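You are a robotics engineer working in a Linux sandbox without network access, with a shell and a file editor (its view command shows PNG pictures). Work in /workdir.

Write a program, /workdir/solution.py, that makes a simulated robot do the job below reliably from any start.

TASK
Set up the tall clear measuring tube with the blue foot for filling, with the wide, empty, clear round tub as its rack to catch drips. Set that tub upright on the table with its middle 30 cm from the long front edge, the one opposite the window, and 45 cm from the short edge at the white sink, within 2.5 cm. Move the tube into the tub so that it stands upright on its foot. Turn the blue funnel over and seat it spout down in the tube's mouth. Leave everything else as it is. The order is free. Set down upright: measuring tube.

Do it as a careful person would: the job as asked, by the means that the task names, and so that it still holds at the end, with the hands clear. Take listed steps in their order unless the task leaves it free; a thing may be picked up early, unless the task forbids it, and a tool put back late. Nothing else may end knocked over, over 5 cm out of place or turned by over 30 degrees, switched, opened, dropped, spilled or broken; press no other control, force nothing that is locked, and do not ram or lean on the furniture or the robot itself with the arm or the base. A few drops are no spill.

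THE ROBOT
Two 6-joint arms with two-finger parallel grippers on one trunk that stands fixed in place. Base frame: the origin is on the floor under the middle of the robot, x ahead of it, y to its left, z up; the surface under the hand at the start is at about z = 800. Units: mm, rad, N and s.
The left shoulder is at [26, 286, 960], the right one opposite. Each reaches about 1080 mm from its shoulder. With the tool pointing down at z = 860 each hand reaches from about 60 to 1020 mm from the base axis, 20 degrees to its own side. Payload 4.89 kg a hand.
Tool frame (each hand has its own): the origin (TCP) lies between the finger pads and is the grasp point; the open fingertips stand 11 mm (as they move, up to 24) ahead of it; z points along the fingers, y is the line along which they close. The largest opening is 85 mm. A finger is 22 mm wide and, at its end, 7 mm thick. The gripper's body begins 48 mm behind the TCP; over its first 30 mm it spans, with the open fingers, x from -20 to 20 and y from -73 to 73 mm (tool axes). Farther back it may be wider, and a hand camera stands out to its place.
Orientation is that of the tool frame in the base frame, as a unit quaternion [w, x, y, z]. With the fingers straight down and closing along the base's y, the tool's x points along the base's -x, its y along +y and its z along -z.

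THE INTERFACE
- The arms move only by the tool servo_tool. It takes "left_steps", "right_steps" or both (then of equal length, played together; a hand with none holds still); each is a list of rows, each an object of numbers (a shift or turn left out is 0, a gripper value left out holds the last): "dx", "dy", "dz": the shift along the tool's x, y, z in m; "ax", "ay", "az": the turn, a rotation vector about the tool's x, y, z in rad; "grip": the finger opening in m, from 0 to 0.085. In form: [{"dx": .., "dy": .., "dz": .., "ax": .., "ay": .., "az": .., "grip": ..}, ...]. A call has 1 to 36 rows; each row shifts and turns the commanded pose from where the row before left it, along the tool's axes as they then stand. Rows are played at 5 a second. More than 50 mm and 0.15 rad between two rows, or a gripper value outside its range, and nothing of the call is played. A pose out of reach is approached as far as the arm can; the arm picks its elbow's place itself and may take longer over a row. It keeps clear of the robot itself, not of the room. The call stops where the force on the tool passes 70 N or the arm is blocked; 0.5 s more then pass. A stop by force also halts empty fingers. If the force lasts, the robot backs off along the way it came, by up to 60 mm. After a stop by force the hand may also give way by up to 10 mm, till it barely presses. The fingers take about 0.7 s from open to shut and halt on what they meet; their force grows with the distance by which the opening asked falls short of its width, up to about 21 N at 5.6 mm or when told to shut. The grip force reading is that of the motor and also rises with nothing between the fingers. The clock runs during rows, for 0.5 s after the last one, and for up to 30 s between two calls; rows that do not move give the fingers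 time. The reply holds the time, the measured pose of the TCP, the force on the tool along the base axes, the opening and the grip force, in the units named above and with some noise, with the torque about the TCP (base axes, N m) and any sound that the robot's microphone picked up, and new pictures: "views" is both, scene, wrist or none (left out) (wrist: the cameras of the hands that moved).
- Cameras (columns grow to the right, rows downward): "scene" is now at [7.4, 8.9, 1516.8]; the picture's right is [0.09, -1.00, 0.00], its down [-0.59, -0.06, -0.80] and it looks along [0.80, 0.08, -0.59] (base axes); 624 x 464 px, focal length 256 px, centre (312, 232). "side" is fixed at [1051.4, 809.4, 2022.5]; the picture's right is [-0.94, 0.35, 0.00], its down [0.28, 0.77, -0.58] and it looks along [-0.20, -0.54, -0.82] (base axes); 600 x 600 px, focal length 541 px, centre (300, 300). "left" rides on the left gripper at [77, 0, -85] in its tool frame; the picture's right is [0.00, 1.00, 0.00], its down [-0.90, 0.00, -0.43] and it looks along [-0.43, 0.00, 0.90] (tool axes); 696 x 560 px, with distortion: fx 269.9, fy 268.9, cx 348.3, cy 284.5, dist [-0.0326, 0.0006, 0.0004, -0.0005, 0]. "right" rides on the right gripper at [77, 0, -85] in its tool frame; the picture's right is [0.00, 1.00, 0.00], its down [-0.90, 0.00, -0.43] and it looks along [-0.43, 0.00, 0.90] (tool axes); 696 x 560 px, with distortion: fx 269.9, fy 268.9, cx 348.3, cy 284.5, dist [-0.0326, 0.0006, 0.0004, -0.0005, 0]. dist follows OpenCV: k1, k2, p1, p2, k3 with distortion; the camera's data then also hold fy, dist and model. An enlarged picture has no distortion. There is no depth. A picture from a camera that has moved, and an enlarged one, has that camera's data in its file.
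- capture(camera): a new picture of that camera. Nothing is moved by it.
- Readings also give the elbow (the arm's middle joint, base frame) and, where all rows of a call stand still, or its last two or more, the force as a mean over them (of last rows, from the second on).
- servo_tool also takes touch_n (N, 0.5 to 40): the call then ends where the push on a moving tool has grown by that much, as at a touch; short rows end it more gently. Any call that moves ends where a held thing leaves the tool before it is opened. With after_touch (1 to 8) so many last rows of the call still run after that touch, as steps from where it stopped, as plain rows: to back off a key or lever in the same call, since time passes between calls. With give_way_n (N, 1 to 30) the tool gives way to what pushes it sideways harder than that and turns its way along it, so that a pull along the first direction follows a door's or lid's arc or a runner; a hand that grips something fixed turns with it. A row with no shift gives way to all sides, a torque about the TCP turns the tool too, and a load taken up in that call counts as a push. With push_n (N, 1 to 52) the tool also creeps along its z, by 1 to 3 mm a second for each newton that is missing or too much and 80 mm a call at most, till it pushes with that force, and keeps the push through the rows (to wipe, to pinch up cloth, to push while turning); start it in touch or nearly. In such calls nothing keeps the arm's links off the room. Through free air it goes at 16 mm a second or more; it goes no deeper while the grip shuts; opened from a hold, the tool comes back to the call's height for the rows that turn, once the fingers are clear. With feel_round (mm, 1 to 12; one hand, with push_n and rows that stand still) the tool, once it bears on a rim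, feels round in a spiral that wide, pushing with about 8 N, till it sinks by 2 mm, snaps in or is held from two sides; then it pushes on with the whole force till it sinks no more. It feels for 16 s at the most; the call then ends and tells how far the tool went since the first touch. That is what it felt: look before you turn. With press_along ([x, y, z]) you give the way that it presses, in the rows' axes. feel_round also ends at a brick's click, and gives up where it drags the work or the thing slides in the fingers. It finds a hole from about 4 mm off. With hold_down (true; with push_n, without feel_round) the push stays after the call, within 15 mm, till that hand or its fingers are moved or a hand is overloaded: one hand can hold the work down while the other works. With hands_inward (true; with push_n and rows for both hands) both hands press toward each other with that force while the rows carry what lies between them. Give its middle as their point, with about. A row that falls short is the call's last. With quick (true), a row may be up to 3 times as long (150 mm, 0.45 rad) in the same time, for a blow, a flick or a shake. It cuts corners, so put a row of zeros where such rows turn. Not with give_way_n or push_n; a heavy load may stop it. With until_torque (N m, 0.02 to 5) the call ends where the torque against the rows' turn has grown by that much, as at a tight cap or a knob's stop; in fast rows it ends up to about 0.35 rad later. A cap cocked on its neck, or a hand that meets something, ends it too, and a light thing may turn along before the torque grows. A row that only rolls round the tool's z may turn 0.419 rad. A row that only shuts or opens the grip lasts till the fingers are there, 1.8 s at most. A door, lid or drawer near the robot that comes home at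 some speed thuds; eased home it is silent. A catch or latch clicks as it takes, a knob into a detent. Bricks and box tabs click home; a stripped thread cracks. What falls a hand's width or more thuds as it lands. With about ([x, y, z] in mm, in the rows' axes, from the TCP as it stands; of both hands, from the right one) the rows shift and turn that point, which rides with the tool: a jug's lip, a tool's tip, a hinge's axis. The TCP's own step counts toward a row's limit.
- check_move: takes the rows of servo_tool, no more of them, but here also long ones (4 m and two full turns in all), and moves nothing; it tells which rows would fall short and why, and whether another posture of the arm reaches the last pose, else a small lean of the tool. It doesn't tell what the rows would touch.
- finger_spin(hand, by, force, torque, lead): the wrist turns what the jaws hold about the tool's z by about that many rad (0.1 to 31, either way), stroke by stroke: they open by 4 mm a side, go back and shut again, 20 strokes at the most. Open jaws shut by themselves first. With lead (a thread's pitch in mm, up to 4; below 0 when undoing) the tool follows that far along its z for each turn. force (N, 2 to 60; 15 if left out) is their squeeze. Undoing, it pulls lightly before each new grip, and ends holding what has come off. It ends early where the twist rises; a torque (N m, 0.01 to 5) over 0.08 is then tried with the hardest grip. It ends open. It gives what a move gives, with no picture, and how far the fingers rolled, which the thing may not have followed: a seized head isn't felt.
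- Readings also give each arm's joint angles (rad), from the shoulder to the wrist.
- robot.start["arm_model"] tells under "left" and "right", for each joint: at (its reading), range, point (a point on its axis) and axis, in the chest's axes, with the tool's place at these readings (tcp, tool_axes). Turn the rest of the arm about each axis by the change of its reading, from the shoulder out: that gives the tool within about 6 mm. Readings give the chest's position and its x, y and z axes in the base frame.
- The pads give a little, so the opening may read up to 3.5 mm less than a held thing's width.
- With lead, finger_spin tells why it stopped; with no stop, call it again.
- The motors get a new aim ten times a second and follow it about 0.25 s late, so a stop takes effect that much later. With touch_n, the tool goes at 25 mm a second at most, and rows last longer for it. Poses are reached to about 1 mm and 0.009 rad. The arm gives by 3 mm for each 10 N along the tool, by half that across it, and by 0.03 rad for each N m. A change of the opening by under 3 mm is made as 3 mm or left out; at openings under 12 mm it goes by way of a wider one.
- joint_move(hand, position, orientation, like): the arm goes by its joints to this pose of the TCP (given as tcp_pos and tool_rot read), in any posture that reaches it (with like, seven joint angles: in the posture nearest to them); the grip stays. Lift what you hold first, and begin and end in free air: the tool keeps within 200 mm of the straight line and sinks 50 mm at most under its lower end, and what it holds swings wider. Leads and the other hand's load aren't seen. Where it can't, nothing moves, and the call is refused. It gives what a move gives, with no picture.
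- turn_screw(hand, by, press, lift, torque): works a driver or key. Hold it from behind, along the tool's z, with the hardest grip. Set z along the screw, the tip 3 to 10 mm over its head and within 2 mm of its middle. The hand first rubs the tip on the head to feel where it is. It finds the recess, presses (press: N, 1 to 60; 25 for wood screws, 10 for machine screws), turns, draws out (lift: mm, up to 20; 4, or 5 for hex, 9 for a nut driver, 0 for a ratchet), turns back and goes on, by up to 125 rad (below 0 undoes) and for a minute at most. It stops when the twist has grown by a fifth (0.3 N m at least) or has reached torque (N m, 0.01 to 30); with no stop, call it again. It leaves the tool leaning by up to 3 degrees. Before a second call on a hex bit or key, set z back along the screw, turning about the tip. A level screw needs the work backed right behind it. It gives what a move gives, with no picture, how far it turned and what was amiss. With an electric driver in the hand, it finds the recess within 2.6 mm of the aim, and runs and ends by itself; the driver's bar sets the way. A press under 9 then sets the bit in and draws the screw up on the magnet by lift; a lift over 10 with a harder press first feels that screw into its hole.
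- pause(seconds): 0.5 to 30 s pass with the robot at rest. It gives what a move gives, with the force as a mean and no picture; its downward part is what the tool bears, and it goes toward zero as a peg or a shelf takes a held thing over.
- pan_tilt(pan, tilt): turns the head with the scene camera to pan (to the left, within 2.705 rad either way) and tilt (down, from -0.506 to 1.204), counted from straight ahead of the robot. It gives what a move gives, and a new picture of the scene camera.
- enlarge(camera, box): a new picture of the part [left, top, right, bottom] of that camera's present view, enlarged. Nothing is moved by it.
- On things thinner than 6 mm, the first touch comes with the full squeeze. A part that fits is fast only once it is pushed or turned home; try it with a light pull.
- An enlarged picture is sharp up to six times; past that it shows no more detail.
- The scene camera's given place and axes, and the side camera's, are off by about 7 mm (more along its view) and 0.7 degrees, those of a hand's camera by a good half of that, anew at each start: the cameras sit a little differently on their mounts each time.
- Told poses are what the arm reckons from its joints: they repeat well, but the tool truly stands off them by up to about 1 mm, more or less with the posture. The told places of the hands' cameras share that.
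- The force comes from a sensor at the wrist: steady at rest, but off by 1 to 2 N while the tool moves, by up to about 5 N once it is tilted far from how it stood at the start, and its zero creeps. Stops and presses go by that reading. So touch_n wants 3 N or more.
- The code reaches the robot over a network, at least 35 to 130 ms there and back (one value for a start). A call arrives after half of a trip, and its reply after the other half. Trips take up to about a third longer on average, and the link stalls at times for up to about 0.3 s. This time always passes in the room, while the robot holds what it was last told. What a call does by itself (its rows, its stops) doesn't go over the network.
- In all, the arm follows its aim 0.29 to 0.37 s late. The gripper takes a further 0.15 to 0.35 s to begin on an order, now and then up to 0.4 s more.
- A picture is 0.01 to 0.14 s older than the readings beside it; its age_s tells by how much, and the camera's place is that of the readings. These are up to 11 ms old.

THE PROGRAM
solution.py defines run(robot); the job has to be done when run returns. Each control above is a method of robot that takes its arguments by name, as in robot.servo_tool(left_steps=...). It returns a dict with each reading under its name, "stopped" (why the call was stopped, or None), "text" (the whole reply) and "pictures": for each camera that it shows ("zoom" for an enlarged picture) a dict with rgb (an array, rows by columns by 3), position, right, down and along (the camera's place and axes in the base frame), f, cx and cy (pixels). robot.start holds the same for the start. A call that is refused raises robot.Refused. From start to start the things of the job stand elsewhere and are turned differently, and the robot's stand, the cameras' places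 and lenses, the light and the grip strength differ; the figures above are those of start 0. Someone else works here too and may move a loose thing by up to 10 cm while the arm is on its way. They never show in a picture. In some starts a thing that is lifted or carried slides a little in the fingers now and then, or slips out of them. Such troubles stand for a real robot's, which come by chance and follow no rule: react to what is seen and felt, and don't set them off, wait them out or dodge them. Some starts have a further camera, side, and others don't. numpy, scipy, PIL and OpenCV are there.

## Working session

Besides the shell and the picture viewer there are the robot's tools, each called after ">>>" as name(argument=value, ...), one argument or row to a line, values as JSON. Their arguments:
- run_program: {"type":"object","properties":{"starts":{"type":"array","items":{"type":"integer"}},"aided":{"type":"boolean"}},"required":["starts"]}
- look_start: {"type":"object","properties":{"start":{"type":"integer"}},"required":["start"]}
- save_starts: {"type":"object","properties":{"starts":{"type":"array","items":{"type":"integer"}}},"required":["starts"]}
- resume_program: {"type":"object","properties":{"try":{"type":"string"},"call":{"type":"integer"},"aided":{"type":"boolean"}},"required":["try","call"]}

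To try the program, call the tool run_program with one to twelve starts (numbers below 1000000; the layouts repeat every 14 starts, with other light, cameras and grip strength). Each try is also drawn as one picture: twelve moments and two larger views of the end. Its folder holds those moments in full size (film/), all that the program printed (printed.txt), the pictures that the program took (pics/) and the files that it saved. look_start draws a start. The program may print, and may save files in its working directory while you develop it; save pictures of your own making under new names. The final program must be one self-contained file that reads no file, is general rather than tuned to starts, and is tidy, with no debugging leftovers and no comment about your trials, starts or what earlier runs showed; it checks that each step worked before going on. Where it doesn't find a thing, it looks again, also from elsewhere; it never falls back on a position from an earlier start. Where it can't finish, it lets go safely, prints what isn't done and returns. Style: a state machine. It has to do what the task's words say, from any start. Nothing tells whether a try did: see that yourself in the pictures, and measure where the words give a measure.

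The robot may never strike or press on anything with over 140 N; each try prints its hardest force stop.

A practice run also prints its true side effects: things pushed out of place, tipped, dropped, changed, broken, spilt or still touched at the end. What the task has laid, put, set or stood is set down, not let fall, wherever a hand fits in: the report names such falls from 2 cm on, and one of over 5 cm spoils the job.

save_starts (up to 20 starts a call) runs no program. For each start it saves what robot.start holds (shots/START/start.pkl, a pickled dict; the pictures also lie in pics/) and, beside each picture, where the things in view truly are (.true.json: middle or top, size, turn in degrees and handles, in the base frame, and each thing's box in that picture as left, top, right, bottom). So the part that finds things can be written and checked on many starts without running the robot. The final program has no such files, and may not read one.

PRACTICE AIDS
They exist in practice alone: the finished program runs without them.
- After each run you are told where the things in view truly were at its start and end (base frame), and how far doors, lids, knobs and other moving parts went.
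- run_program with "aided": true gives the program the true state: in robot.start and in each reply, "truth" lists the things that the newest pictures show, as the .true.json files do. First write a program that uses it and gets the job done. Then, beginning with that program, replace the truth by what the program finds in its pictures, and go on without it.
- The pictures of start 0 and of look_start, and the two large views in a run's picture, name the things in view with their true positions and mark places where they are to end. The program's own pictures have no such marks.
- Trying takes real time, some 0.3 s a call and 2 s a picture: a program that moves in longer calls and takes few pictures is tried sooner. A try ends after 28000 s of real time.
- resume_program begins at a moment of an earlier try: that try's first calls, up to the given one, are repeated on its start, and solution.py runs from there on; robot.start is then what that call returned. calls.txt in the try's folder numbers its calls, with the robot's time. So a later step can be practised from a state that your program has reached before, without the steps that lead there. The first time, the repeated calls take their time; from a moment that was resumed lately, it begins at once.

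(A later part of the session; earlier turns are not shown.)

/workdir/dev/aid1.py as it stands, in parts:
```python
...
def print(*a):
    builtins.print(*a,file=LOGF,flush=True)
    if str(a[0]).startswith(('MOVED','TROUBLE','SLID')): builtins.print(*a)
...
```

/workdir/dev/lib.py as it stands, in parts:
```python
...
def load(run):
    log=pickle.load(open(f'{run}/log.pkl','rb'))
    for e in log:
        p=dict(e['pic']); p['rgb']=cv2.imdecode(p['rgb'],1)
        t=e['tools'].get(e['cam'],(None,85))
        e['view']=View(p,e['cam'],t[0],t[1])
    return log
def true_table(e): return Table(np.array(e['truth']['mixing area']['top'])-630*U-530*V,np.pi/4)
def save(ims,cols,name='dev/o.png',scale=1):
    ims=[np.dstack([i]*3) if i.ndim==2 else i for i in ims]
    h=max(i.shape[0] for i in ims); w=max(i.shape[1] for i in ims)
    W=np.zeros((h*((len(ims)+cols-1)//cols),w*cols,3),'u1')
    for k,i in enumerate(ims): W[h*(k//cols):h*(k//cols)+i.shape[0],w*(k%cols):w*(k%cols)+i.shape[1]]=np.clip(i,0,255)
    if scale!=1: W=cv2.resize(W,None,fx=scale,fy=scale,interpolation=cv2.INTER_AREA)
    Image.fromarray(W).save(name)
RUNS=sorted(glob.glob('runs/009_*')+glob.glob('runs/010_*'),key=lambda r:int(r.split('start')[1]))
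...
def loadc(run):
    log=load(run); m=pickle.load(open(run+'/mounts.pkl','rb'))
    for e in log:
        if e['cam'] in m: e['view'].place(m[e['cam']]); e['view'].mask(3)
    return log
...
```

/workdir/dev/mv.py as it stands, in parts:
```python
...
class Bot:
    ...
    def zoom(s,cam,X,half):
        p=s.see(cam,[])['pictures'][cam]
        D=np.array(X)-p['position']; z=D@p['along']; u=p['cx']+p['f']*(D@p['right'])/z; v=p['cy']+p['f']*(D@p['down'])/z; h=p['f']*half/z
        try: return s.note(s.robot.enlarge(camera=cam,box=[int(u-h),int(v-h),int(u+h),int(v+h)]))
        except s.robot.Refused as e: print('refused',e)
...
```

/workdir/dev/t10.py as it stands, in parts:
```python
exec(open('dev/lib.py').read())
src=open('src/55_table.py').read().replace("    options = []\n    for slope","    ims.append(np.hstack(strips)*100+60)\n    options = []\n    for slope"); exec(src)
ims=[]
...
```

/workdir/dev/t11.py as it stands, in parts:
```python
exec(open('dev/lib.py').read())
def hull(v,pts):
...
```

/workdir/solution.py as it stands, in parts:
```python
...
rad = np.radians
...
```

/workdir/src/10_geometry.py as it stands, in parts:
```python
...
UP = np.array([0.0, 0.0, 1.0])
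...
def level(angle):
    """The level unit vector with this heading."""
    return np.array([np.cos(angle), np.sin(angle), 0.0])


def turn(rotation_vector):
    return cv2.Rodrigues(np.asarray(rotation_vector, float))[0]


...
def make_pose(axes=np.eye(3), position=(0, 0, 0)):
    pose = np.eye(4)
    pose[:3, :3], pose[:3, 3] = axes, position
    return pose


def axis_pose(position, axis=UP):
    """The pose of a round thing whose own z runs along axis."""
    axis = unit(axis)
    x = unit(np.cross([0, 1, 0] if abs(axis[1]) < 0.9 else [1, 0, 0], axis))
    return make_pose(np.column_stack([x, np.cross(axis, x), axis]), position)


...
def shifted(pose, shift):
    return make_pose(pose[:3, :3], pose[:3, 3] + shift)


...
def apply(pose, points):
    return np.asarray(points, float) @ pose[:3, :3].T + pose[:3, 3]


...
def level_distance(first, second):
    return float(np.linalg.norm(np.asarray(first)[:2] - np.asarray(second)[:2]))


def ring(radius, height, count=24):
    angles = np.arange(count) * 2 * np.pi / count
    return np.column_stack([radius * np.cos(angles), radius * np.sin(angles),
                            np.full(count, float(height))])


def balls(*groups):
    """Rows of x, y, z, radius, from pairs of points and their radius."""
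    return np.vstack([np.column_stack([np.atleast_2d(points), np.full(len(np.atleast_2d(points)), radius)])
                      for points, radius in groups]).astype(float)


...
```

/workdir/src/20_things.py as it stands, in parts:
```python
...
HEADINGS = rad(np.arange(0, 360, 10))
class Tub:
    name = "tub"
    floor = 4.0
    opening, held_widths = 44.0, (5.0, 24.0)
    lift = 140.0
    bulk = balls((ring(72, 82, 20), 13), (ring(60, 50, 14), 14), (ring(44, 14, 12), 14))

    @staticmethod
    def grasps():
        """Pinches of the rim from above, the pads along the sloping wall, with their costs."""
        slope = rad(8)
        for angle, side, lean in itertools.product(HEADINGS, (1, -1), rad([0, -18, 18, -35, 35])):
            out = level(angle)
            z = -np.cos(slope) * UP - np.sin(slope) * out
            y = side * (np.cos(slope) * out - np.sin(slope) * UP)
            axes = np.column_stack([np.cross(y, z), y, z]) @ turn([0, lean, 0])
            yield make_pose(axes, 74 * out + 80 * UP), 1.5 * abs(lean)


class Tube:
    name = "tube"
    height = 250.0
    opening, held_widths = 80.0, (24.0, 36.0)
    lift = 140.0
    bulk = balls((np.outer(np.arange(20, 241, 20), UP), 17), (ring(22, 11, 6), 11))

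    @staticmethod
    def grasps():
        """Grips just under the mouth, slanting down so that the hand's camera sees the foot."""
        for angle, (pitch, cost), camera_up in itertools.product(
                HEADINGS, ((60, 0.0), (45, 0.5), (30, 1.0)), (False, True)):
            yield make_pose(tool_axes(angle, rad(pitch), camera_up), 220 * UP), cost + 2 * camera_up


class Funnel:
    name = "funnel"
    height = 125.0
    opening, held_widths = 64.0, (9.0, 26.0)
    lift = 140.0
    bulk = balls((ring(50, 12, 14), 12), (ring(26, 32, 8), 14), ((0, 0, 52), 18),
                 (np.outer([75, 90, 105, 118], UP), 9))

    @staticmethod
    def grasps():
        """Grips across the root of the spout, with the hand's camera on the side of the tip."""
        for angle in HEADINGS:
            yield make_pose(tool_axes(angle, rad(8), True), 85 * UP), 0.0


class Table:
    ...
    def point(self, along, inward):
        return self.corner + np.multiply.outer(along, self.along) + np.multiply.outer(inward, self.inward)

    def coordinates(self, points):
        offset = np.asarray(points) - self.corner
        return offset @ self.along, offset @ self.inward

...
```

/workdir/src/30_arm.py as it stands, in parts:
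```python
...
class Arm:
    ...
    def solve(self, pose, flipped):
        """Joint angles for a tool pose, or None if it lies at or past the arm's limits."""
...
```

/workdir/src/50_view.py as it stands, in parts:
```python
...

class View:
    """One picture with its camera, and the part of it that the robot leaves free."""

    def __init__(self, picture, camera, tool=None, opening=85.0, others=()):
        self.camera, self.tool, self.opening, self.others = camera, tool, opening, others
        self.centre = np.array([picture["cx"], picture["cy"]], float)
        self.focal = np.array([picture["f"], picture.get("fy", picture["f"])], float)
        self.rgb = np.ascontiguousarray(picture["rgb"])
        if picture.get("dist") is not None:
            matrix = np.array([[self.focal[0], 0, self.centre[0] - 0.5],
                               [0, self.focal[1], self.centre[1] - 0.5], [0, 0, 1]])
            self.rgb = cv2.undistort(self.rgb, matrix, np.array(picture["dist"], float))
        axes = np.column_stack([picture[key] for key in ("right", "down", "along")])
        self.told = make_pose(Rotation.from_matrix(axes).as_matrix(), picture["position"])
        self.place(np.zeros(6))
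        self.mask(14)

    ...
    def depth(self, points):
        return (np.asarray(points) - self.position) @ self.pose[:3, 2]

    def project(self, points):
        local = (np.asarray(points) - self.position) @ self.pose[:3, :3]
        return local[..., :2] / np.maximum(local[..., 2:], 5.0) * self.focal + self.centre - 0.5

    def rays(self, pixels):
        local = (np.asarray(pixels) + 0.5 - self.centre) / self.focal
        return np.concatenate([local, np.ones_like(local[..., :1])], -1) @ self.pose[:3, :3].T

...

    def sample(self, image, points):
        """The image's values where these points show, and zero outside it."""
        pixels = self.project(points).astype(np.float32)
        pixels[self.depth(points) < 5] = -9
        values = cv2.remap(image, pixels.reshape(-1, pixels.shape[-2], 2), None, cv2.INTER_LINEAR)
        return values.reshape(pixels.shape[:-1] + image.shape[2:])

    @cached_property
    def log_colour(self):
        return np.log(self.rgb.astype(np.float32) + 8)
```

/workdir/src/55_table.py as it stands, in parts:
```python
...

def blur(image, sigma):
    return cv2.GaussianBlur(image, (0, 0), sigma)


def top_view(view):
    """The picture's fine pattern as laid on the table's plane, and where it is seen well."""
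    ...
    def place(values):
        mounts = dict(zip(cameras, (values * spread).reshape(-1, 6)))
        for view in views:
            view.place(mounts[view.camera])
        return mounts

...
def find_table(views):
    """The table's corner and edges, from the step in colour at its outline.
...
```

View /workdir/dev/o.png

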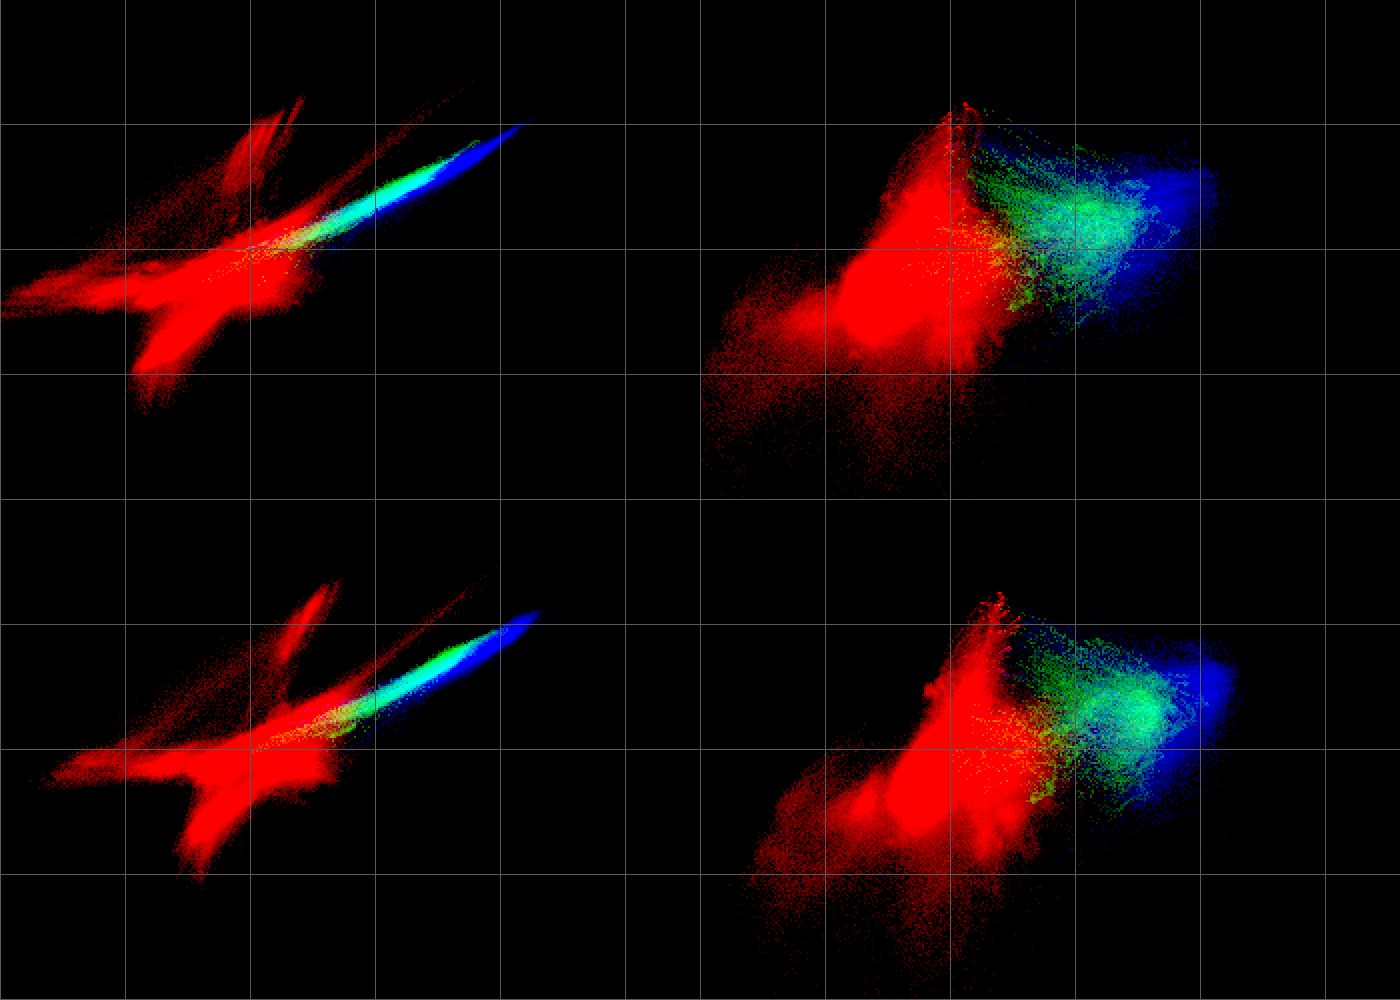

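```bash
cd /workdir
python3 - <<'E'
s=open('src/50_view.py').read()
s+='''
    @cached_property
    def cues(self):
        """Pictures of how blue, how milky, and how much paler than its surroundings each pixel is."""
        colour = blur(self.log_colour, 0.7) - self.cast
        colour -= np.median(colour[::4, ::4][self.free[::4, ::4] > 0])
        red, green, blue = np.moveaxis(colour, -1, 0)
        off_hue = np.maximum(np.abs(green - red - 0.46 * (blue - red)) - 0.03, 0)
        blueness = blue - red - 2 * off_hue + 0.2 * np.clip(blue, -0.3, 0.5)
        milky = colour.min(-1)
        pale = cv2.morphologyEx(milky, cv2.MORPH_TOPHAT, cv2.getStructuringElement(cv2.MORPH_ELLIPSE, (21, 21)))
        return {"blue": np.clip((blueness - 0.15) / 0.6, 0, 1), "milky": milky, "pale": np.clip(pale / 0.35, 0, 1)}
'''
s=s.replace("        self.place(np.zeros(6))\n","        self.cast = np.zeros(3, np.float32)\n        self.place(np.zeros(6))\n")
s=s.replace("class View:",'''def blur(image, sigma):
    return cv2.GaussianBlur(image, (0, 0), sigma)


class View:''')
open('src/50_view.py','w').write(s)
s=open('src/55_table.py').read()
s=s.replace('''def blur(image, sigma):
    return cv2.GaussianBlur(image, (0, 0), sigma)


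''','')
open('src/55_table.py','w').write(s)
s=open('dev/lib.py').read()
s=s.replace("    return log\ndef true_base","""    for c in m:
        cast=np.median(np.vstack([e['view'].log_colour[e['view'].free>0][::20] for e in log if e['cam']==c and e['tag'] in('start','survey')]),axis=0)
        for e in log:
            if e['cam']==c: e['view'].cast=cast
    return log
def true_base""")
open('dev/lib.py','w').write(s)
E
cat > dev/t12.py <<'E'
exec(open('dev/lib.py').read())
ims=[]
for k,tag in ((0,'pre_funnel'),(4,'near_funnel'),(6,'watch_post_funnel'),(7,'survey'),(8,'near_tube')):
    v=[e for e in loadc(RUNS[k]) if e['tag']==tag][-1]['view']
    ims+=[v.rgb[:460],v.cues['blue'][:460]*255,v.cues['pale'][:460]*255]
save(ims,3,scale=0.7)
E
python3 dev/t12.py
```

```text
(no output)
```

View /workdir/dev/o.png

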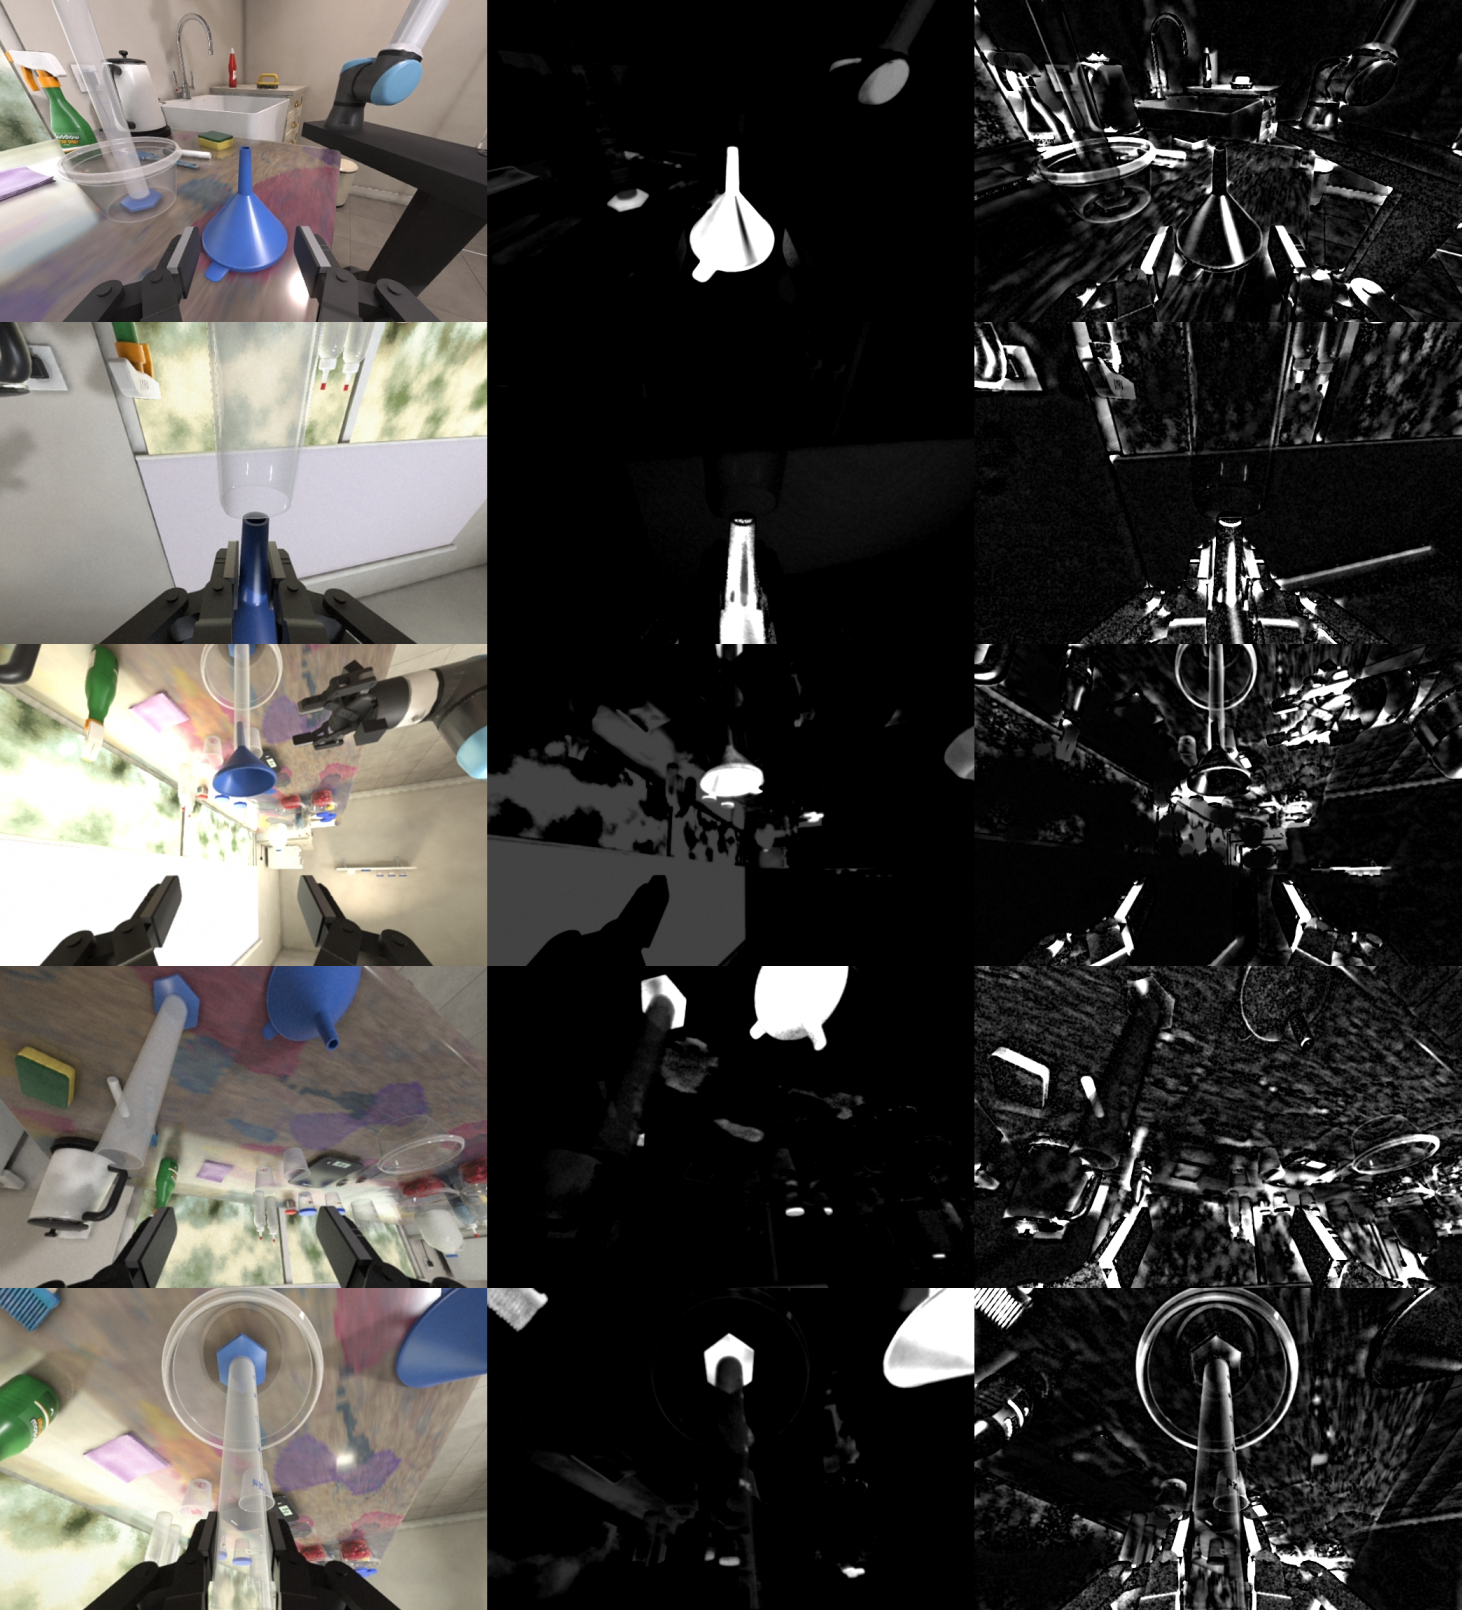

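```bash
cd /workdir; python3 - <<'E'
s=open('src/50_view.py').read()
s=s.replace("        milky = colour.min(-1)\n","        blueness *= np.clip((250 - self.rgb[..., 0].astype(np.float32)) / 50, 0, 1)\n        milky = colour.min(-1)\n")
open('src/50_view.py','w').write(s)
s=open('src/20_things.py').read()
s=s.replace('''(ring(44, 14, 12), 14))
''','''(ring(44, 14, 12), 14))
    parts = [("milky", rings((74.5, 92), (79, 84), (79, 82)))]
    marks = [("pale", ring(76, 86, 48), 1), ("pale", rings((92, 86), (56, 86)), -1)]
''')
s=s.replace('''(ring(22, 11, 6), 11))
''','''(ring(22, 11, 6), 11))
    parts = [("blue", rings((31, 0), (31, 6))), ("milky", rings((15, 6), (15, 250)))]
    marks = [("blue", ring(23, 4, 12), 1), ("blue", ring(42, 4, 12), -1),
             ("milky", np.outer(np.arange(50, 250, 20), UP), 0.3),
             ("milky", np.vstack([ring(26, z, 6) for z in range(50, 250, 40)]), -0.3)]
''')
s=s.replace('''118], UP), 9))
''','''118], UP), 9))
    parts = [("blue", rings((57.5, 0), (57.5, 2), (8, 68))), ("blue", rings((8, 68), (5.5, 125)))]
    marks = [("blue", np.vstack([ring(48, 4, 16), ring(28, 32, 8), np.outer([55, 70, 85, 100, 115], UP)]), 1),
             ("blue", np.vstack([ring(70, 4, 16), ring(30, 100, 8)]), -1)]
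''')
open('src/20_things.py','w').write(s)
s=open('src/10_geometry.py').read()
s=s.replace('''def balls(''','''def rings(*profile):
    return np.vstack([ring(radius, height, 48) for radius, height in profile])


def balls(''')
open('src/10_geometry.py','w').write(s)
E
cat > src/60_fit.py <<'E'


# ---------------------------------------------------------------- finding the things

Fit = namedtuple("Fit", "pose quality seen")
ON_TABLE = np.array([30, 30, 0, 0, 0, 0.3])
FREE = np.array([15, 15, 15, 0.15, 0.15, 0.15])
BETWEEN_FINGERS = np.array([10, 1.5, 10, 0.02, 0.25, 0.05])


def outline(thing, pose, view):
    """For each part: its cue, points on its outline in this view, and their outward directions."""
    parts = [(cue, apply(pose, points)) for cue, points in thing.parts]
    hulls = [(cue, points[cv2.convexHull(view.project(points).astype(np.float32), returnPoints=False).ravel()])
             for cue, points in parts if view.depth(points).min() > 15]
    for cue, hull in hulls:
        hull = np.vstack([hull, hull[:1]])
        corners = view.project(hull)
        sides = np.diff(corners, axis=0)
        marks = np.concatenate([[0], np.cumsum(np.linalg.norm(sides, axis=1))])
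        spots = np.arange(0, marks[-1], np.clip(marks[-1] / 120, 2.5, 8))
        i = np.searchsorted(marks, spots, "right") - 1
        part = (spots - marks[i]) / (marks[i + 1] - marks[i])
        nearness = np.column_stack([1 - part, part]) / np.column_stack([view.depth(hull[i]), view.depth(hull[i + 1])])
        points = (nearness[:, :1] * hull[i] + nearness[:, 1:] * hull[i + 1]) / nearness.sum(1, keepdims=True)
        normals = sides[i, ::-1] * [1, -1] / (marks[i + 1] - marks[i])[:, None]
        keep = np.ones(len(points), bool)
        for _, other in hulls:
            polygon = view.project(other).astype(np.float32)
            keep &= [cv2.pointPolygonTest(polygon, pixel.tolist(), False) < 0
                     for pixel in view.project(points) + 2 * normals]
        yield cue, points[keep], normals[keep]


def edges(thing, pose, view, reach):
    """Outline points in sight, their outward directions, and the offset and strength of the edge near each."""
    for cue, points, normals in outline(thing, pose, view):
        seen = view.sample(view.free, points[None])[0] > 0.99 if len(points) else []
        if not np.any(seen):
            continue
        points, normals = points[seen], normals[seen]
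        spans = np.clip(reach * view.focal[0] / view.depth(points), 1.5, 30)
        offsets = np.linspace(-1, 1, 25) * spans[:, None]
        pixels = view.project(points)[:, None] + offsets[..., None] * normals[:, None]
        inner, outer = (cv2.remap(view.cues[cue], (pixels + side * normals[:, None]).astype(np.float32), None,
                                  cv2.INTER_LINEAR, borderMode=cv2.BORDER_REPLICATE) for side in (-1.5, 1.5))
        steps = (inner - outer) / {"blue": 0.5, "milky": 0.15}[cue]
        best = np.argmax(steps * np.exp(-np.linspace(-1, 1, 25) ** 2), axis=1)[:, None]
        yield (points, normals, np.take_along_axis(offsets, best, 1)[:, 0],
               np.clip(np.take_along_axis(steps, best, 1)[:, 0], 0, 1))


def fit(thing, pose, views, spread, frame=None, reaches=(10, 6, 4, 3, 2)):
    """Move a pose till the thing's outline lies on edges in all views.

    spread tells how freely it may shift along and turn about the axes of frame. The quality is the
    mean strength of the edges at the end, and seen is the number of outline points in sight.
    """
    frame = make_pose(position=pose[:3, 3]) if frame is None else frame
    total = np.zeros(6)
    for reach in reaches:
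        rows, offsets, strengths, scales = [], [], [], []
        for view in views:
            for points, normals, offset, strength in edges(thing, pose, view, reach):
                across = np.cross(view.rays(view.project(points)), np.column_stack(
                    [-normals[:, 1], normals[:, 0], np.zeros(len(points))]) @ view.pose[:3, :3].T)
                push = -across * (view.focal[0] / view.depth(points))[:, None]
                rows.append(np.hstack([push @ frame[:3, :3], np.cross(points - frame[:3, 3], push) @ frame[:3, :3]]))
                offsets.append(offset)
                strengths.append(strength)
                scales.append(np.hypot(0.8, 0.3 * reach * view.focal[0] / view.depth(points)))
        if not rows:
            return Fit(pose, 0.0, 0)
        rows, offsets, strengths, scales = map(np.concatenate, (rows, offsets, strengths, scales))
        rows, step = rows * spread, np.zeros(6)
        for _ in range(6):
            weights = 0.2 * strengths ** 2 / (scales ** 2 + (offsets - rows @ step) ** 2)
            step = np.linalg.solve(rows.T * weights @ rows + np.eye(6), rows.T * weights @ offsets - total)
        total += step
        twist = step * spread
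        pose = frame @ make_pose(turn(twist[3:]), twist[:3]) @ np.linalg.inv(frame) @ pose
    close = np.abs(offsets - rows @ step) < 1.5 * scales
    return Fit(pose, float(np.mean(strengths * close)), len(strengths))
E
cat > dev/t13.py <<'E'
exec(open('dev/lib.py').read())
rng=np.random.default_rng(0)
res={}
for r in RUNS:
    log=loadc(r)
    for th in (Tub,Tube,Funnel):
        for tags in (('survey',),('pre_'+th.name,),('mid_'+th.name,),('at_'+th.name,)):
            es=[e for e in log if e['tag'] in tags]
            if not es: continue
            if tags[0]!='survey': es=es[-1:]
            c,_=true_base(es[-1],th); c[2]=800
            t=time.time(); f=fit(th,axis_pose(c+level(rng.uniform(0,7))*5),[e['view'] for e in es],ON_TABLE)
            res.setdefault((th.name,tags[0]),[]).append([*(f.pose[:2,3]-c[:2]),f.quality*100,f.seen,time.time()-t])
for k,v in res.items():
    v=np.array(v); print(k,'\n  err',np.linalg.norm(v[:,:2],axis=1),'\n  q',v[:,2].round().astype(int),'seen',v[:,3].min(),'t',v[:,4].mean().round(2))
E
python3 dev/t13.py
```

```text
Traceback (most recent call last):
  File "/workdir/dev/t13.py", line 12, in <module>
    t=time.time(); f=fit(th,axis_pose(c+level(rng.uniform(0,7))*5),[e['view'] for e in es],ON_TABLE)
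                     ~~~^^^^^^^^^^^^^^^^^^^^^^^^^^^^^^^^^^^^^^^^^^^^^^^^^^^^^^^^^^^^^^^^^^^^^^^^^^^^
  File "<string>", line 817, in fit
  File "<string>", line 790, in edges
  File "<string>", line 776, in outline
IndexError: index 49 is out of bounds for axis 0 with size 49
```

```bash
cd /workdir; python3 - <<'E'
s=open('src/60_fit.py').read()
s=s.replace("np.arange(0, marks[-1], np.clip(marks[-1] / 120, 2.5, 8))","np.linspace(0, marks[-1], int(marks[-1] / np.clip(marks[-1] / 120, 2.5, 8)) + 1, endpoint=False)")
old=s[s.index("                across = np.cross("):s.index("                rows.append(")]
new='''                zoom = view.focal[0] / view.depth(points)
                outward = normals @ view.pose[:3, :2].T
                slant = (outward * (points - view.position)).sum(1) / view.depth(points)
                push = (outward - np.outer(slant, view.pose[:3, 2])) * zoom[:, None]
'''
s=s.replace(old,new).replace("0.3 * reach * view.focal[0] / view.depth(points)","0.3 * reach * zoom")
open('src/60_fit.py','w').write(s)
E
python3 dev/t13.py
```

```text
('tub', 'survey') 
  err [1.2 0.9 1.8 0.7 1.9 1.8 1.1 0.6 1.7 2.8 2.2 1.  2.4] 
  q [93 91 84 89 84 92 92 94 91 90 93 93 95] seen 433.0 t 0.25
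('tub', 'pre_tub') 
  err [1.3 0.6 0.5 0.9 0.6 2.6 1.4 1.7 2.8 3.1 2.  0.7 1.8] 
  q [100  67  88  87  85  57  76  79  94  56  81  78 100] seen 108.0 t 0.03
('tub', 'mid_tub') 
  err [1.3 0.9 0.9 0.8 0.9 2.9 2.3 1.3 2.7 3.1 2.8 1.6 1.3] 
  q [100  61  78  80  78  52  70  69  84  52  68  77  99] seen 101.0 t 0.03
('tub', 'at_tub') 
  err [1.1 8.7 1.9 0.5 1.4 2.6 2.6 2.  3.1 2.1 0.7 1.6 1.2] 
  q [83 58 84 90 84 80 68 96 88 69 81 76 81] seen 71.0 t 0.03
('tube', 'survey') 
  err [0.5 0.6 1.5 1.1 0.5 0.6 1.3 0.6 0.4 1.3 1.5 0.7 0.5] 
  q [80 71 81 80 80 69 68 86 88 92 85 75 84] seen 475.0 t 0.04
('tube', 'pre_tube') 
  err [1.8 1.5 1.8 0.2 1.7 2.2 3.1 0.6 1.3 3.2 1.5] 
  q [88 82 88 78 91 79 89 80 87 86 90] seen 152.0 t 0.04
('tube', 'mid_tube') 
  err [1.7 1.4 1.8 0.7 1.5 1.7 2.4 0.5 1.2 2.3 1.3] 
  q [90 76 86 64 83 69 89 69 81 77 80] seen 164.0 t 0.04
('tube', 'at_tube') 
  err [1.5 1.1 1.7 0.6 1.8 1.8 2.2 0.4 1.4 1.9 1.5] 
  q [75 68 69 63 72 69 78 66 65 68 74] seen 159.0 t 0.04
('funnel', 'survey') 
  err [1.2 1.1 2.4 1.3 1.6 1.  0.6 1.8 0.6 2.5 0.7 1.1 1.1] 
  q [94 95 96 94 95 94 94 92 93 91 96 94 94] seen 754.0 t 0.03
('funnel', 'pre_funnel') 
  err [1.  1.9 2.1 1.5 2.4 0.8 1.1 3.1 2.6 0.9 0.3] 
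  q [89 93 89 91 99 94 96 99 89 91 91] seen 165.0 t 0.04
('funnel', 'mid_funnel') 
  err [1.1 2.6 1.1 0.5 2.7 4.  1.3 5.1 2.3 0.8 0.9] 
  q [89 89 89 91 95 91 90 99 89 83 90] seen 108.0 t 0.04
('funnel', 'at_funnel') 
  err [0.6 0.9 0.9 1.8 2.4 2.5 3.1 3.6 3.1 1.2 0.9] 
  q [84 88 79 92 78 84 87 92 85 83 83] seen 109.0 t 0.04
```

```bash
cd /workdir; cat >> dev/lib.py <<'E'
def overlay(th,pose,v,size=300,reach=3):
    pts=np.vstack([v.project(p) for c,p,n in outline(th,pose,v)]); lo=np.clip(pts.min(0)-15,0,[690,550]); hi=np.clip(pts.max(0)+15,5,[696,560]); k=size/max((hi-lo).max(),30)
    im=cv2.warpAffine(v.rgb,np.array([[k,0,-k*lo[0]],[0,k,-k*lo[1]]]),(size,size),flags=cv2.INTER_CUBIC)
    for p,n,o,s in edges(th,pose,v,reach):
        for q,w in zip(v.project(p),s): cv2.circle(im,tuple(((q-lo)*k*16).round().astype(int).tolist()),16,(int(255*(1-w)),int(255*w),0),-1,cv2.LINE_AA,4)
    return im
E
cat > dev/t14.py <<'E'
exec(open('dev/lib.py').read())
ims=[]
for r in (RUNS[0],RUNS[6]):
    log=loadc(r)
    for th in (Tub,Tube,Funnel):
        for tag in ('pre_'+th.name,'at_'+th.name):
            e=[e for e in log if e['tag']==tag][-1]
            c,_=true_base(e,th); c[2]=800
            f=fit(th,axis_pose(c),[e['view']],ON_TABLE); ims.append(overlay(th,f.pose,e['view'],420))
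save(ims,4)
E
python3 dev/t14.py
```

```text
(no output)
```

View /workdir/dev/o.png

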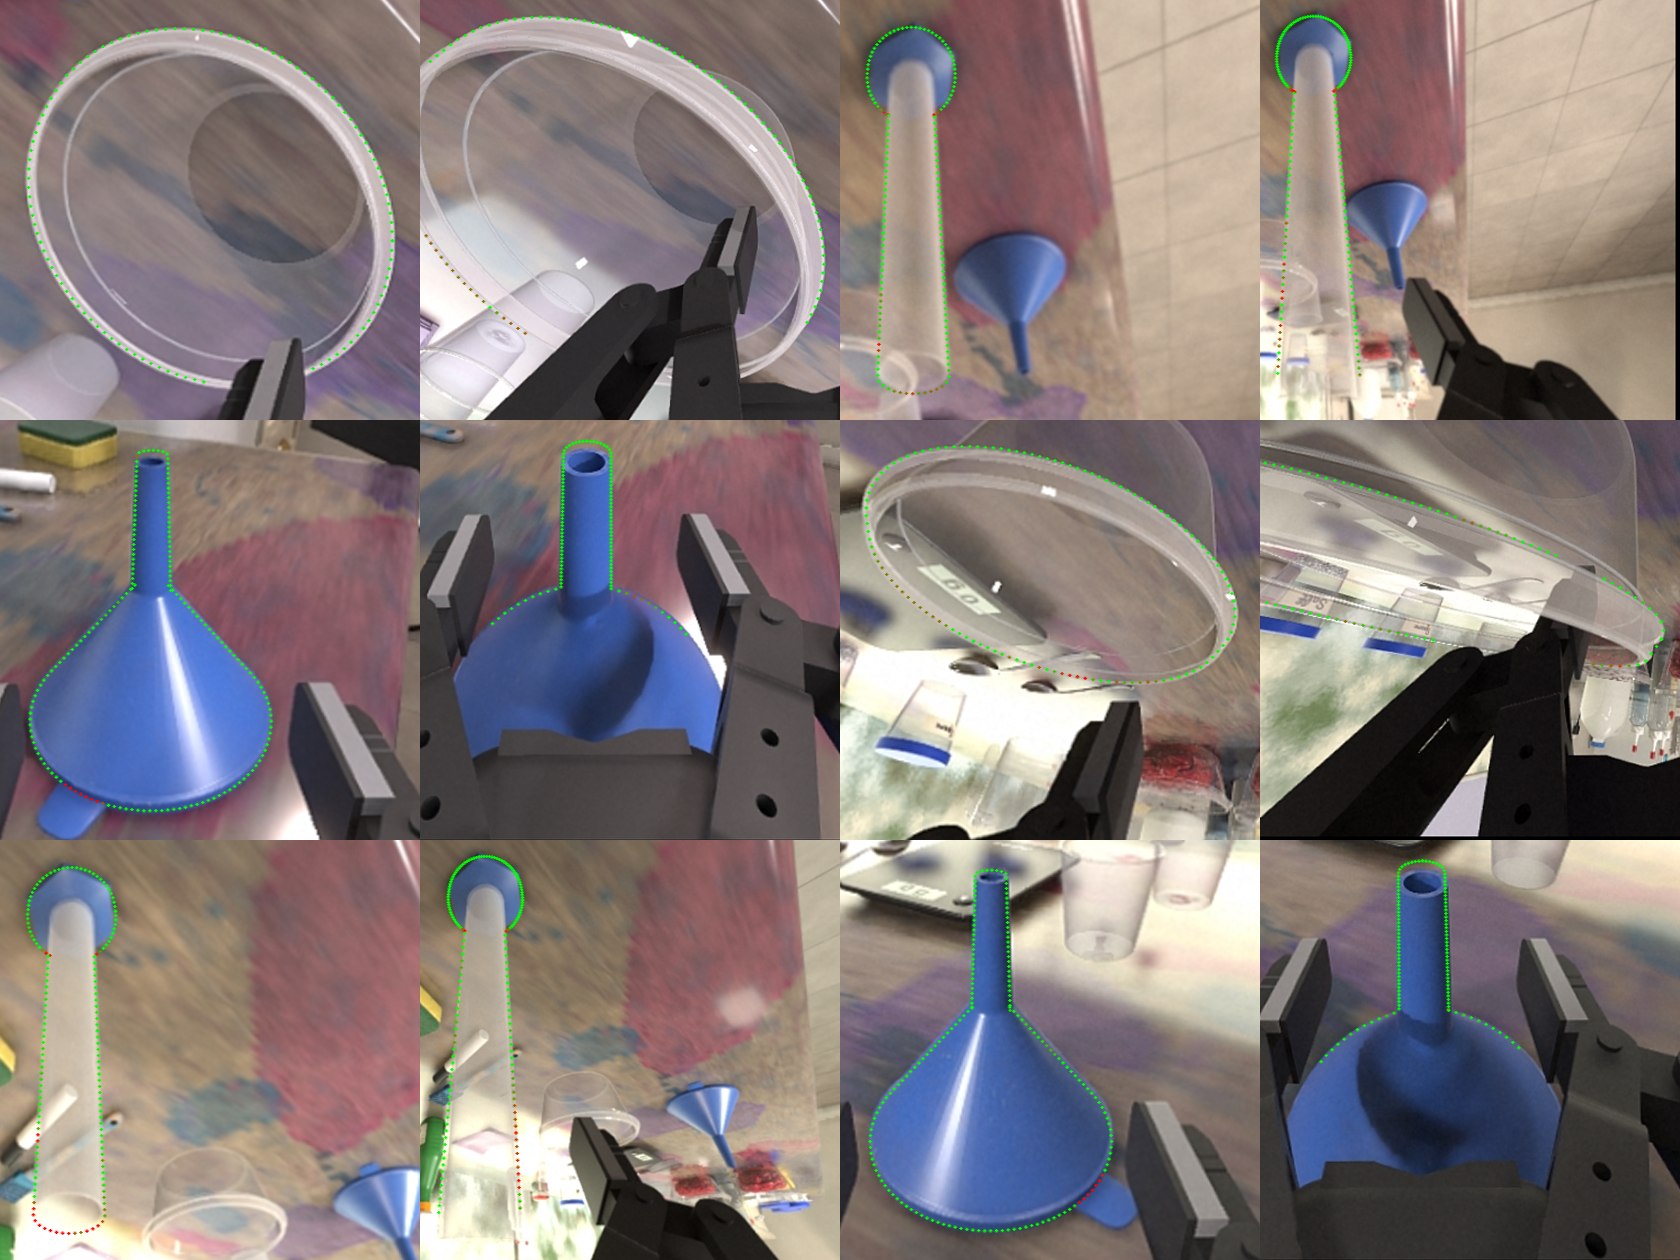

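```bash
cd /workdir; cat > dev/t15.py <<'E'
exec(open('dev/lib.py').read())
D={Tub:[],Tube:[],Funnel:[]}
for r in RUNS[::2]:
    log=loadc(r)
    for th in D:
        for tags in (('survey',),('pre_'+th.name,'mid_'+th.name,'at_'+th.name)):
            es=[e for e in log if e['tag'] in tags]
            if not es: continue
            if tags[0]!='survey': es=es[-3:]
            c,_=true_base(es[-1],th); c[2]=800
            vs=[e['view'] for e in es]
            D[th].append([fit(th,axis_pose(c),vs,ON_TABLE).pose,vs])
M={Tub:(lambda p:[("milky",rings((p[0],p[1]),(p[2],p[3]),(p[2],p[4])))],[74.5,92,79,84,82]),
 Tube:(lambda p:[("blue",rings((p[0],0),(p[0],p[1]))),("milky",rings((p[2],p[1]),(p[2],p[3])))],[31,6,15,250]),
 Funnel:(lambda p:[("blue",rings((p[0],0),(p[0],p[1]),(p[2],p[3]))),("blue",rings((p[2],p[3]),(p[4],p[5])))],[57.5,2,8,68,5.5,125])}
for th,(mk,p) in M.items():
    def score(p):
        th.parts=mk(p); s=[]
        for pose,vs in D[th]:
            pose=fit(th,pose,vs,ON_TABLE,reaches=(2,)).pose
            s.append(np.mean(np.concatenate([st*np.exp(-o**2/(2*(0.5+0.7*270/v.depth(pt))**2)) for v in vs for pt,n,o,st in edges(th,pose,v,2.5)])))
        return np.mean(s)
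    p=np.array(p,float); best=score(p); print(th.name,best)
    for st in (1,1,0.5,0.5):
        for i in range(len(p)):
            for sg in (1,-1):
                while True:
                    q=p.copy(); q[i]+=sg*st; s=score(q)
                    if s>best+0.001: p,best=q,s
                    else: break
    print(p,best)
E
time python3 dev/t15.py
```

```text
tub 0.746173401001504
[76.5 92.  80.  84.  82. ] 0.8528690395500222
tube 0.6923938968646463
[ 29.    5.   15.5 249.5] 0.7726435543203485
funnel 0.8492360807524197
[ 57.    4.5   8.5  69.5   5.5 123. ] 0.9039764033215523
real	0m22.612s
user	0m22.119s
sys	0m1.310s
```

```bash
cd /workdir; python3 - <<'E'
s=open('src/20_things.py').read()
s=s.replace('rings((74.5, 92), (79, 84), (79, 82))','rings((76.5, 92), (80, 84), (80, 82))')
s=s.replace('''(56, 86)), -1)]
''','''(56, 86)), -1), ("red", ring(30, 40, 8), -1)]
    rests = [(0, 0), (72, 50), (180, 92)]
''')
s=s.replace('''rings((31, 0), (31, 6))), ("milky", rings((15, 6), (15, 250)))''','''rings((29.5, 0), (29.5, 5))), ("milky", rings((15.5, 5), (15.5, 250)))''')
s=s.replace('''("milky", np.outer(np.arange(50, 250, 20), UP), 0.3)''','''("pale", np.outer(np.arange(50, 250, 20), UP), 0.5)''')
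s=s.replace('''("milky", np.vstack([ring(26, z, 6) for z in range(50, 250, 40)]), -0.3)]
''','''("pale", np.vstack([ring(30, z, 6) for z in range(50, 250, 40)]), -0.5)]
    rests = [(0, 0), (93, 28.5)]
''')
s=s.replace('''rings((57.5, 0), (57.5, 2), (8, 68))), ("blue", rings((8, 68), (5.5, 125)))''','''rings((57, 0), (57, 4.5), (8.5, 69.5))), ("blue", rings((8.5, 69.5), (5.5, 123.5)))''')
s=s.replace('''ring(30, 100, 8)]), -1)]
''','''ring(30, 100, 8)]), -1)]
    rests = [(0, 0), (113, 54)]
''')
open('src/20_things.py','w').write(s)
s=open('src/50_view.py').read()
s=s.replace("cv2.getStructuringElement(cv2.MORPH_ELLIPSE, (21, 21))","np.ones((25, 25), np.uint8)")
s=s.replace('''"milky": milky, "pale": np.clip(pale / 0.35, 0, 1)}''','''"red": np.clip(2 * (red - green - 0.7), 0, 1),
                "milky": milky, "pale": np.clip(pale / 0.35, 0, 1)}''')
open('src/50_view.py','w').write(s)
E
cat >> src/60_fit.py <<'E'


class Search:
    """Looks for things all over the table, in cells that hold the mean of each cue over the views."""

    SIZE = 5.0

    def __init__(self, views, table):
        self.views, self.layers = views, {}
        self.table = table
        self.grid = table.point(*np.meshgrid(np.arange(-150, 1400, self.SIZE), np.arange(-150, 750, self.SIZE),
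                                             indexing="ij"))

    def layer(self, cue, height):
        if (cue, height) not in self.layers:
            points = self.grid + UP * height * self.SIZE
            total = count = 0
            for view in self.views:
                both = view.sample(np.dstack([view.cues[cue] * view.free, view.free]), points)
                total, count = total + both[..., 0], count + both[..., 1]
            self.layers[cue, height] = total / (count + 0.2 * len(self.views))
        return self.layers[cue, height]

    def likely(self, thing, tilt, height, count=3):
        """The poses of this tilt in which the thing's marks agree best with the cells."""
        headings = HEADINGS if tilt % 180 else HEADINGS[:1]
        rests = [make_pose(turn(UP * heading) @ turn([0, rad(tilt), 0]), UP * height) for heading in headings]
        scores = np.zeros((len(rests),) + self.grid.shape[:2], np.float32)
        into_cells = np.column_stack([self.table.along, self.table.inward, UP]) / self.SIZE
        for score, rest in zip(scores, rests):
            for cue, points, weight in thing.marks:
                for along, inward, up in np.round(apply(rest, points) @ into_cells).astype(int):
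                    score += np.roll(self.layer(cue, max(up, 0)), (-along, -inward), (0, 1)) * (weight / len(points))
        scores[:, np.min(self.table.coordinates(self.grid), axis=0) < -40] = -9
        for _ in range(count):
            rest, along, inward = np.unravel_index(scores.argmax(), scores.shape)
            yield shifted(rests[rest], self.grid[along, inward])
            near = np.linalg.norm(self.grid - self.grid[along, inward], axis=-1) < 40
            scores[np.ix_((rest + np.arange(-2, 3)) % len(rests), *map(np.unique, np.nonzero(near)))] = -9
E
cat > dev/t16.py <<'E'
exec(open('dev/lib.py').read())
for r in RUNS:
    log=loadc(r); es=[e for e in log if e['tag'] in ('survey','start') and e['cam']!='scene']; vs=[e['view'] for e in es]
    S=Search(vs,true_table(es[0])); out=r[-8:]; t=time.time()
    for th in (Tub,Tube,Funnel):
        c,_=true_base(es[-1],th); out+=' | '+th.name
        for tilt,h in th.rests:
            out+=' ;'
            for p in S.likely(th,tilt,h):
                f=fit(th,p,vs,ON_TABLE); out+=' %d@%d'%(f.quality*100,level_distance(f.pose[:3,3],c))
    print(out,round(time.time()-t,1))
E
python3 dev/t16.py
```

```text
9_start1 | tub ; 96@0 18@148 25@687 ; 36@89 25@223 30@323 ; 39@415 33@543 27@331 | tube ; 86@0 27@218 24@220 ; 29@185 19@193 24@223 | funnel ; 95@0 44@5 11@46 ; 27@32 22@27 25@34 2.4
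9_start2 | tub ; 93@0 30@417 21@146 ; 42@742 31@239 29@796 ; 40@584 34@723 24@317 | tube ; 81@0 25@315 24@298 ; 27@278 22@285 24@292 | funnel ; 95@0 14@37 12@37 ; 32@31 19@29 23@41 2.5
0_start3 | tub ; 93@0 44@917 39@276 ; 32@388 45@843 33@963 ; 39@687 33@820 33@467 | tube ; 87@1 29@330 22@367 ; 33@285 26@277 26@311 | funnel ; 96@2 52@4 35@14 ; 33@31 33@32 36@32 2.4
0_start4 | tub ; 96@1 43@806 26@796 ; 34@743 40@732 28@380 ; 39@559 33@688 29@378 | tube ; 88@0 27@430 30@421 ; 29@386 28@388 27@419 | funnel ; 95@0 49@6 50@7 ; 20@29 33@33 38@33 2.4
0_start5 | tub ; 96@1 35@846 19@494 ; 47@774 33@283 26@291 ; 39@587 34@720 30@266 | tube ; 85@0 31@339 25@314 ; 34@304 26@289 32@25 | funnel ; 95@1 84@2 18@29 ; 34@33 33@34 19@33 2.5
0_start6 | tub ; 95@0 27@146 29@516 ; 48@82 30@230 37@377 ; 39@490 34@625 35@265 | tube ; 81@0 26@452 29@437 ; 26@25 24@402 31@25 | funnel ; 94@0 30@16 14@920 ; 25@44 21@40 14@28 2.4
9_start7 | tub ; 94@0 37@155 24@146 ; 48@93 30@277 24@789 ; 37@576 36@710 25@305 | tube ; 76@1 29@526 25@342 ; 28@515 28@477 20@480 | funnel ; 94@0 26@22 47@6 ; 26@47 30@37 22@29 2.4
0_start8 | tub ; 95@1 25@470 23@481 ; 30@250 37@217 47@788 ; 31@334 39@611 34@745 | tube ; 92@0 28@155 25@183 ; 26@156 30@24 27@130 | funnel ; 93@1 19@23 19@1006 ; 25@27 34@31 27@31 2.5
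0_start9 | tub ; 96@0 35@802 29@576 ; 29@326 45@734 54@898 ; 37@670 39@539 30@349 | tube ; 90@0 27@378 25@391 ; 42@26 34@24 31@25 | funnel ; 93@0 27@19 23@17 ; 19@39 25@44 29@34 2.4
_start10 | tub ; 93@2 24@537 30@145 ; 30@283 35@79 37@109 ; 31@372 37@236 33@404 | tube ; 94@1 20@212 20@228 ; 27@162 40@25 24@145 | funnel ; 92@2 15@994 20@14 ; 28@33 24@39 30@32 2.6
_start11 | tub ; 94@1 29@913 27@678 ; 27@314 25@880 25@336 ; 37@669 34@376 31@807 | tube ; 90@1 27@267 24@246 ; 28@237 25@225 25@218 | funnel ; 97@0 92@2 14@20 ; 23@33 18@38 33@35 2.4
_start12 | tub ; 94@0 89@447 44@822 ; 45@795 26@260 31@250 ; 24@308 38@604 34@739 | tube ; 82@0 24@436 23@480 ; 33@26 23@464 24@435 | funnel ; 94@0 28@17 92@2 ; 33@35 17@34 15@33 2.5
_start13 | tub ; 96@2 21@437 90@437 ; 31@135 32@247 29@270 ; 40@617 35@752 42@271 | tube ; 90@0 26@265 29@284 ; 28@238 29@25 31@248 | funnel ; 95@0 29@10 12@35 ; 36@33 34@32 19@27 2.5
```

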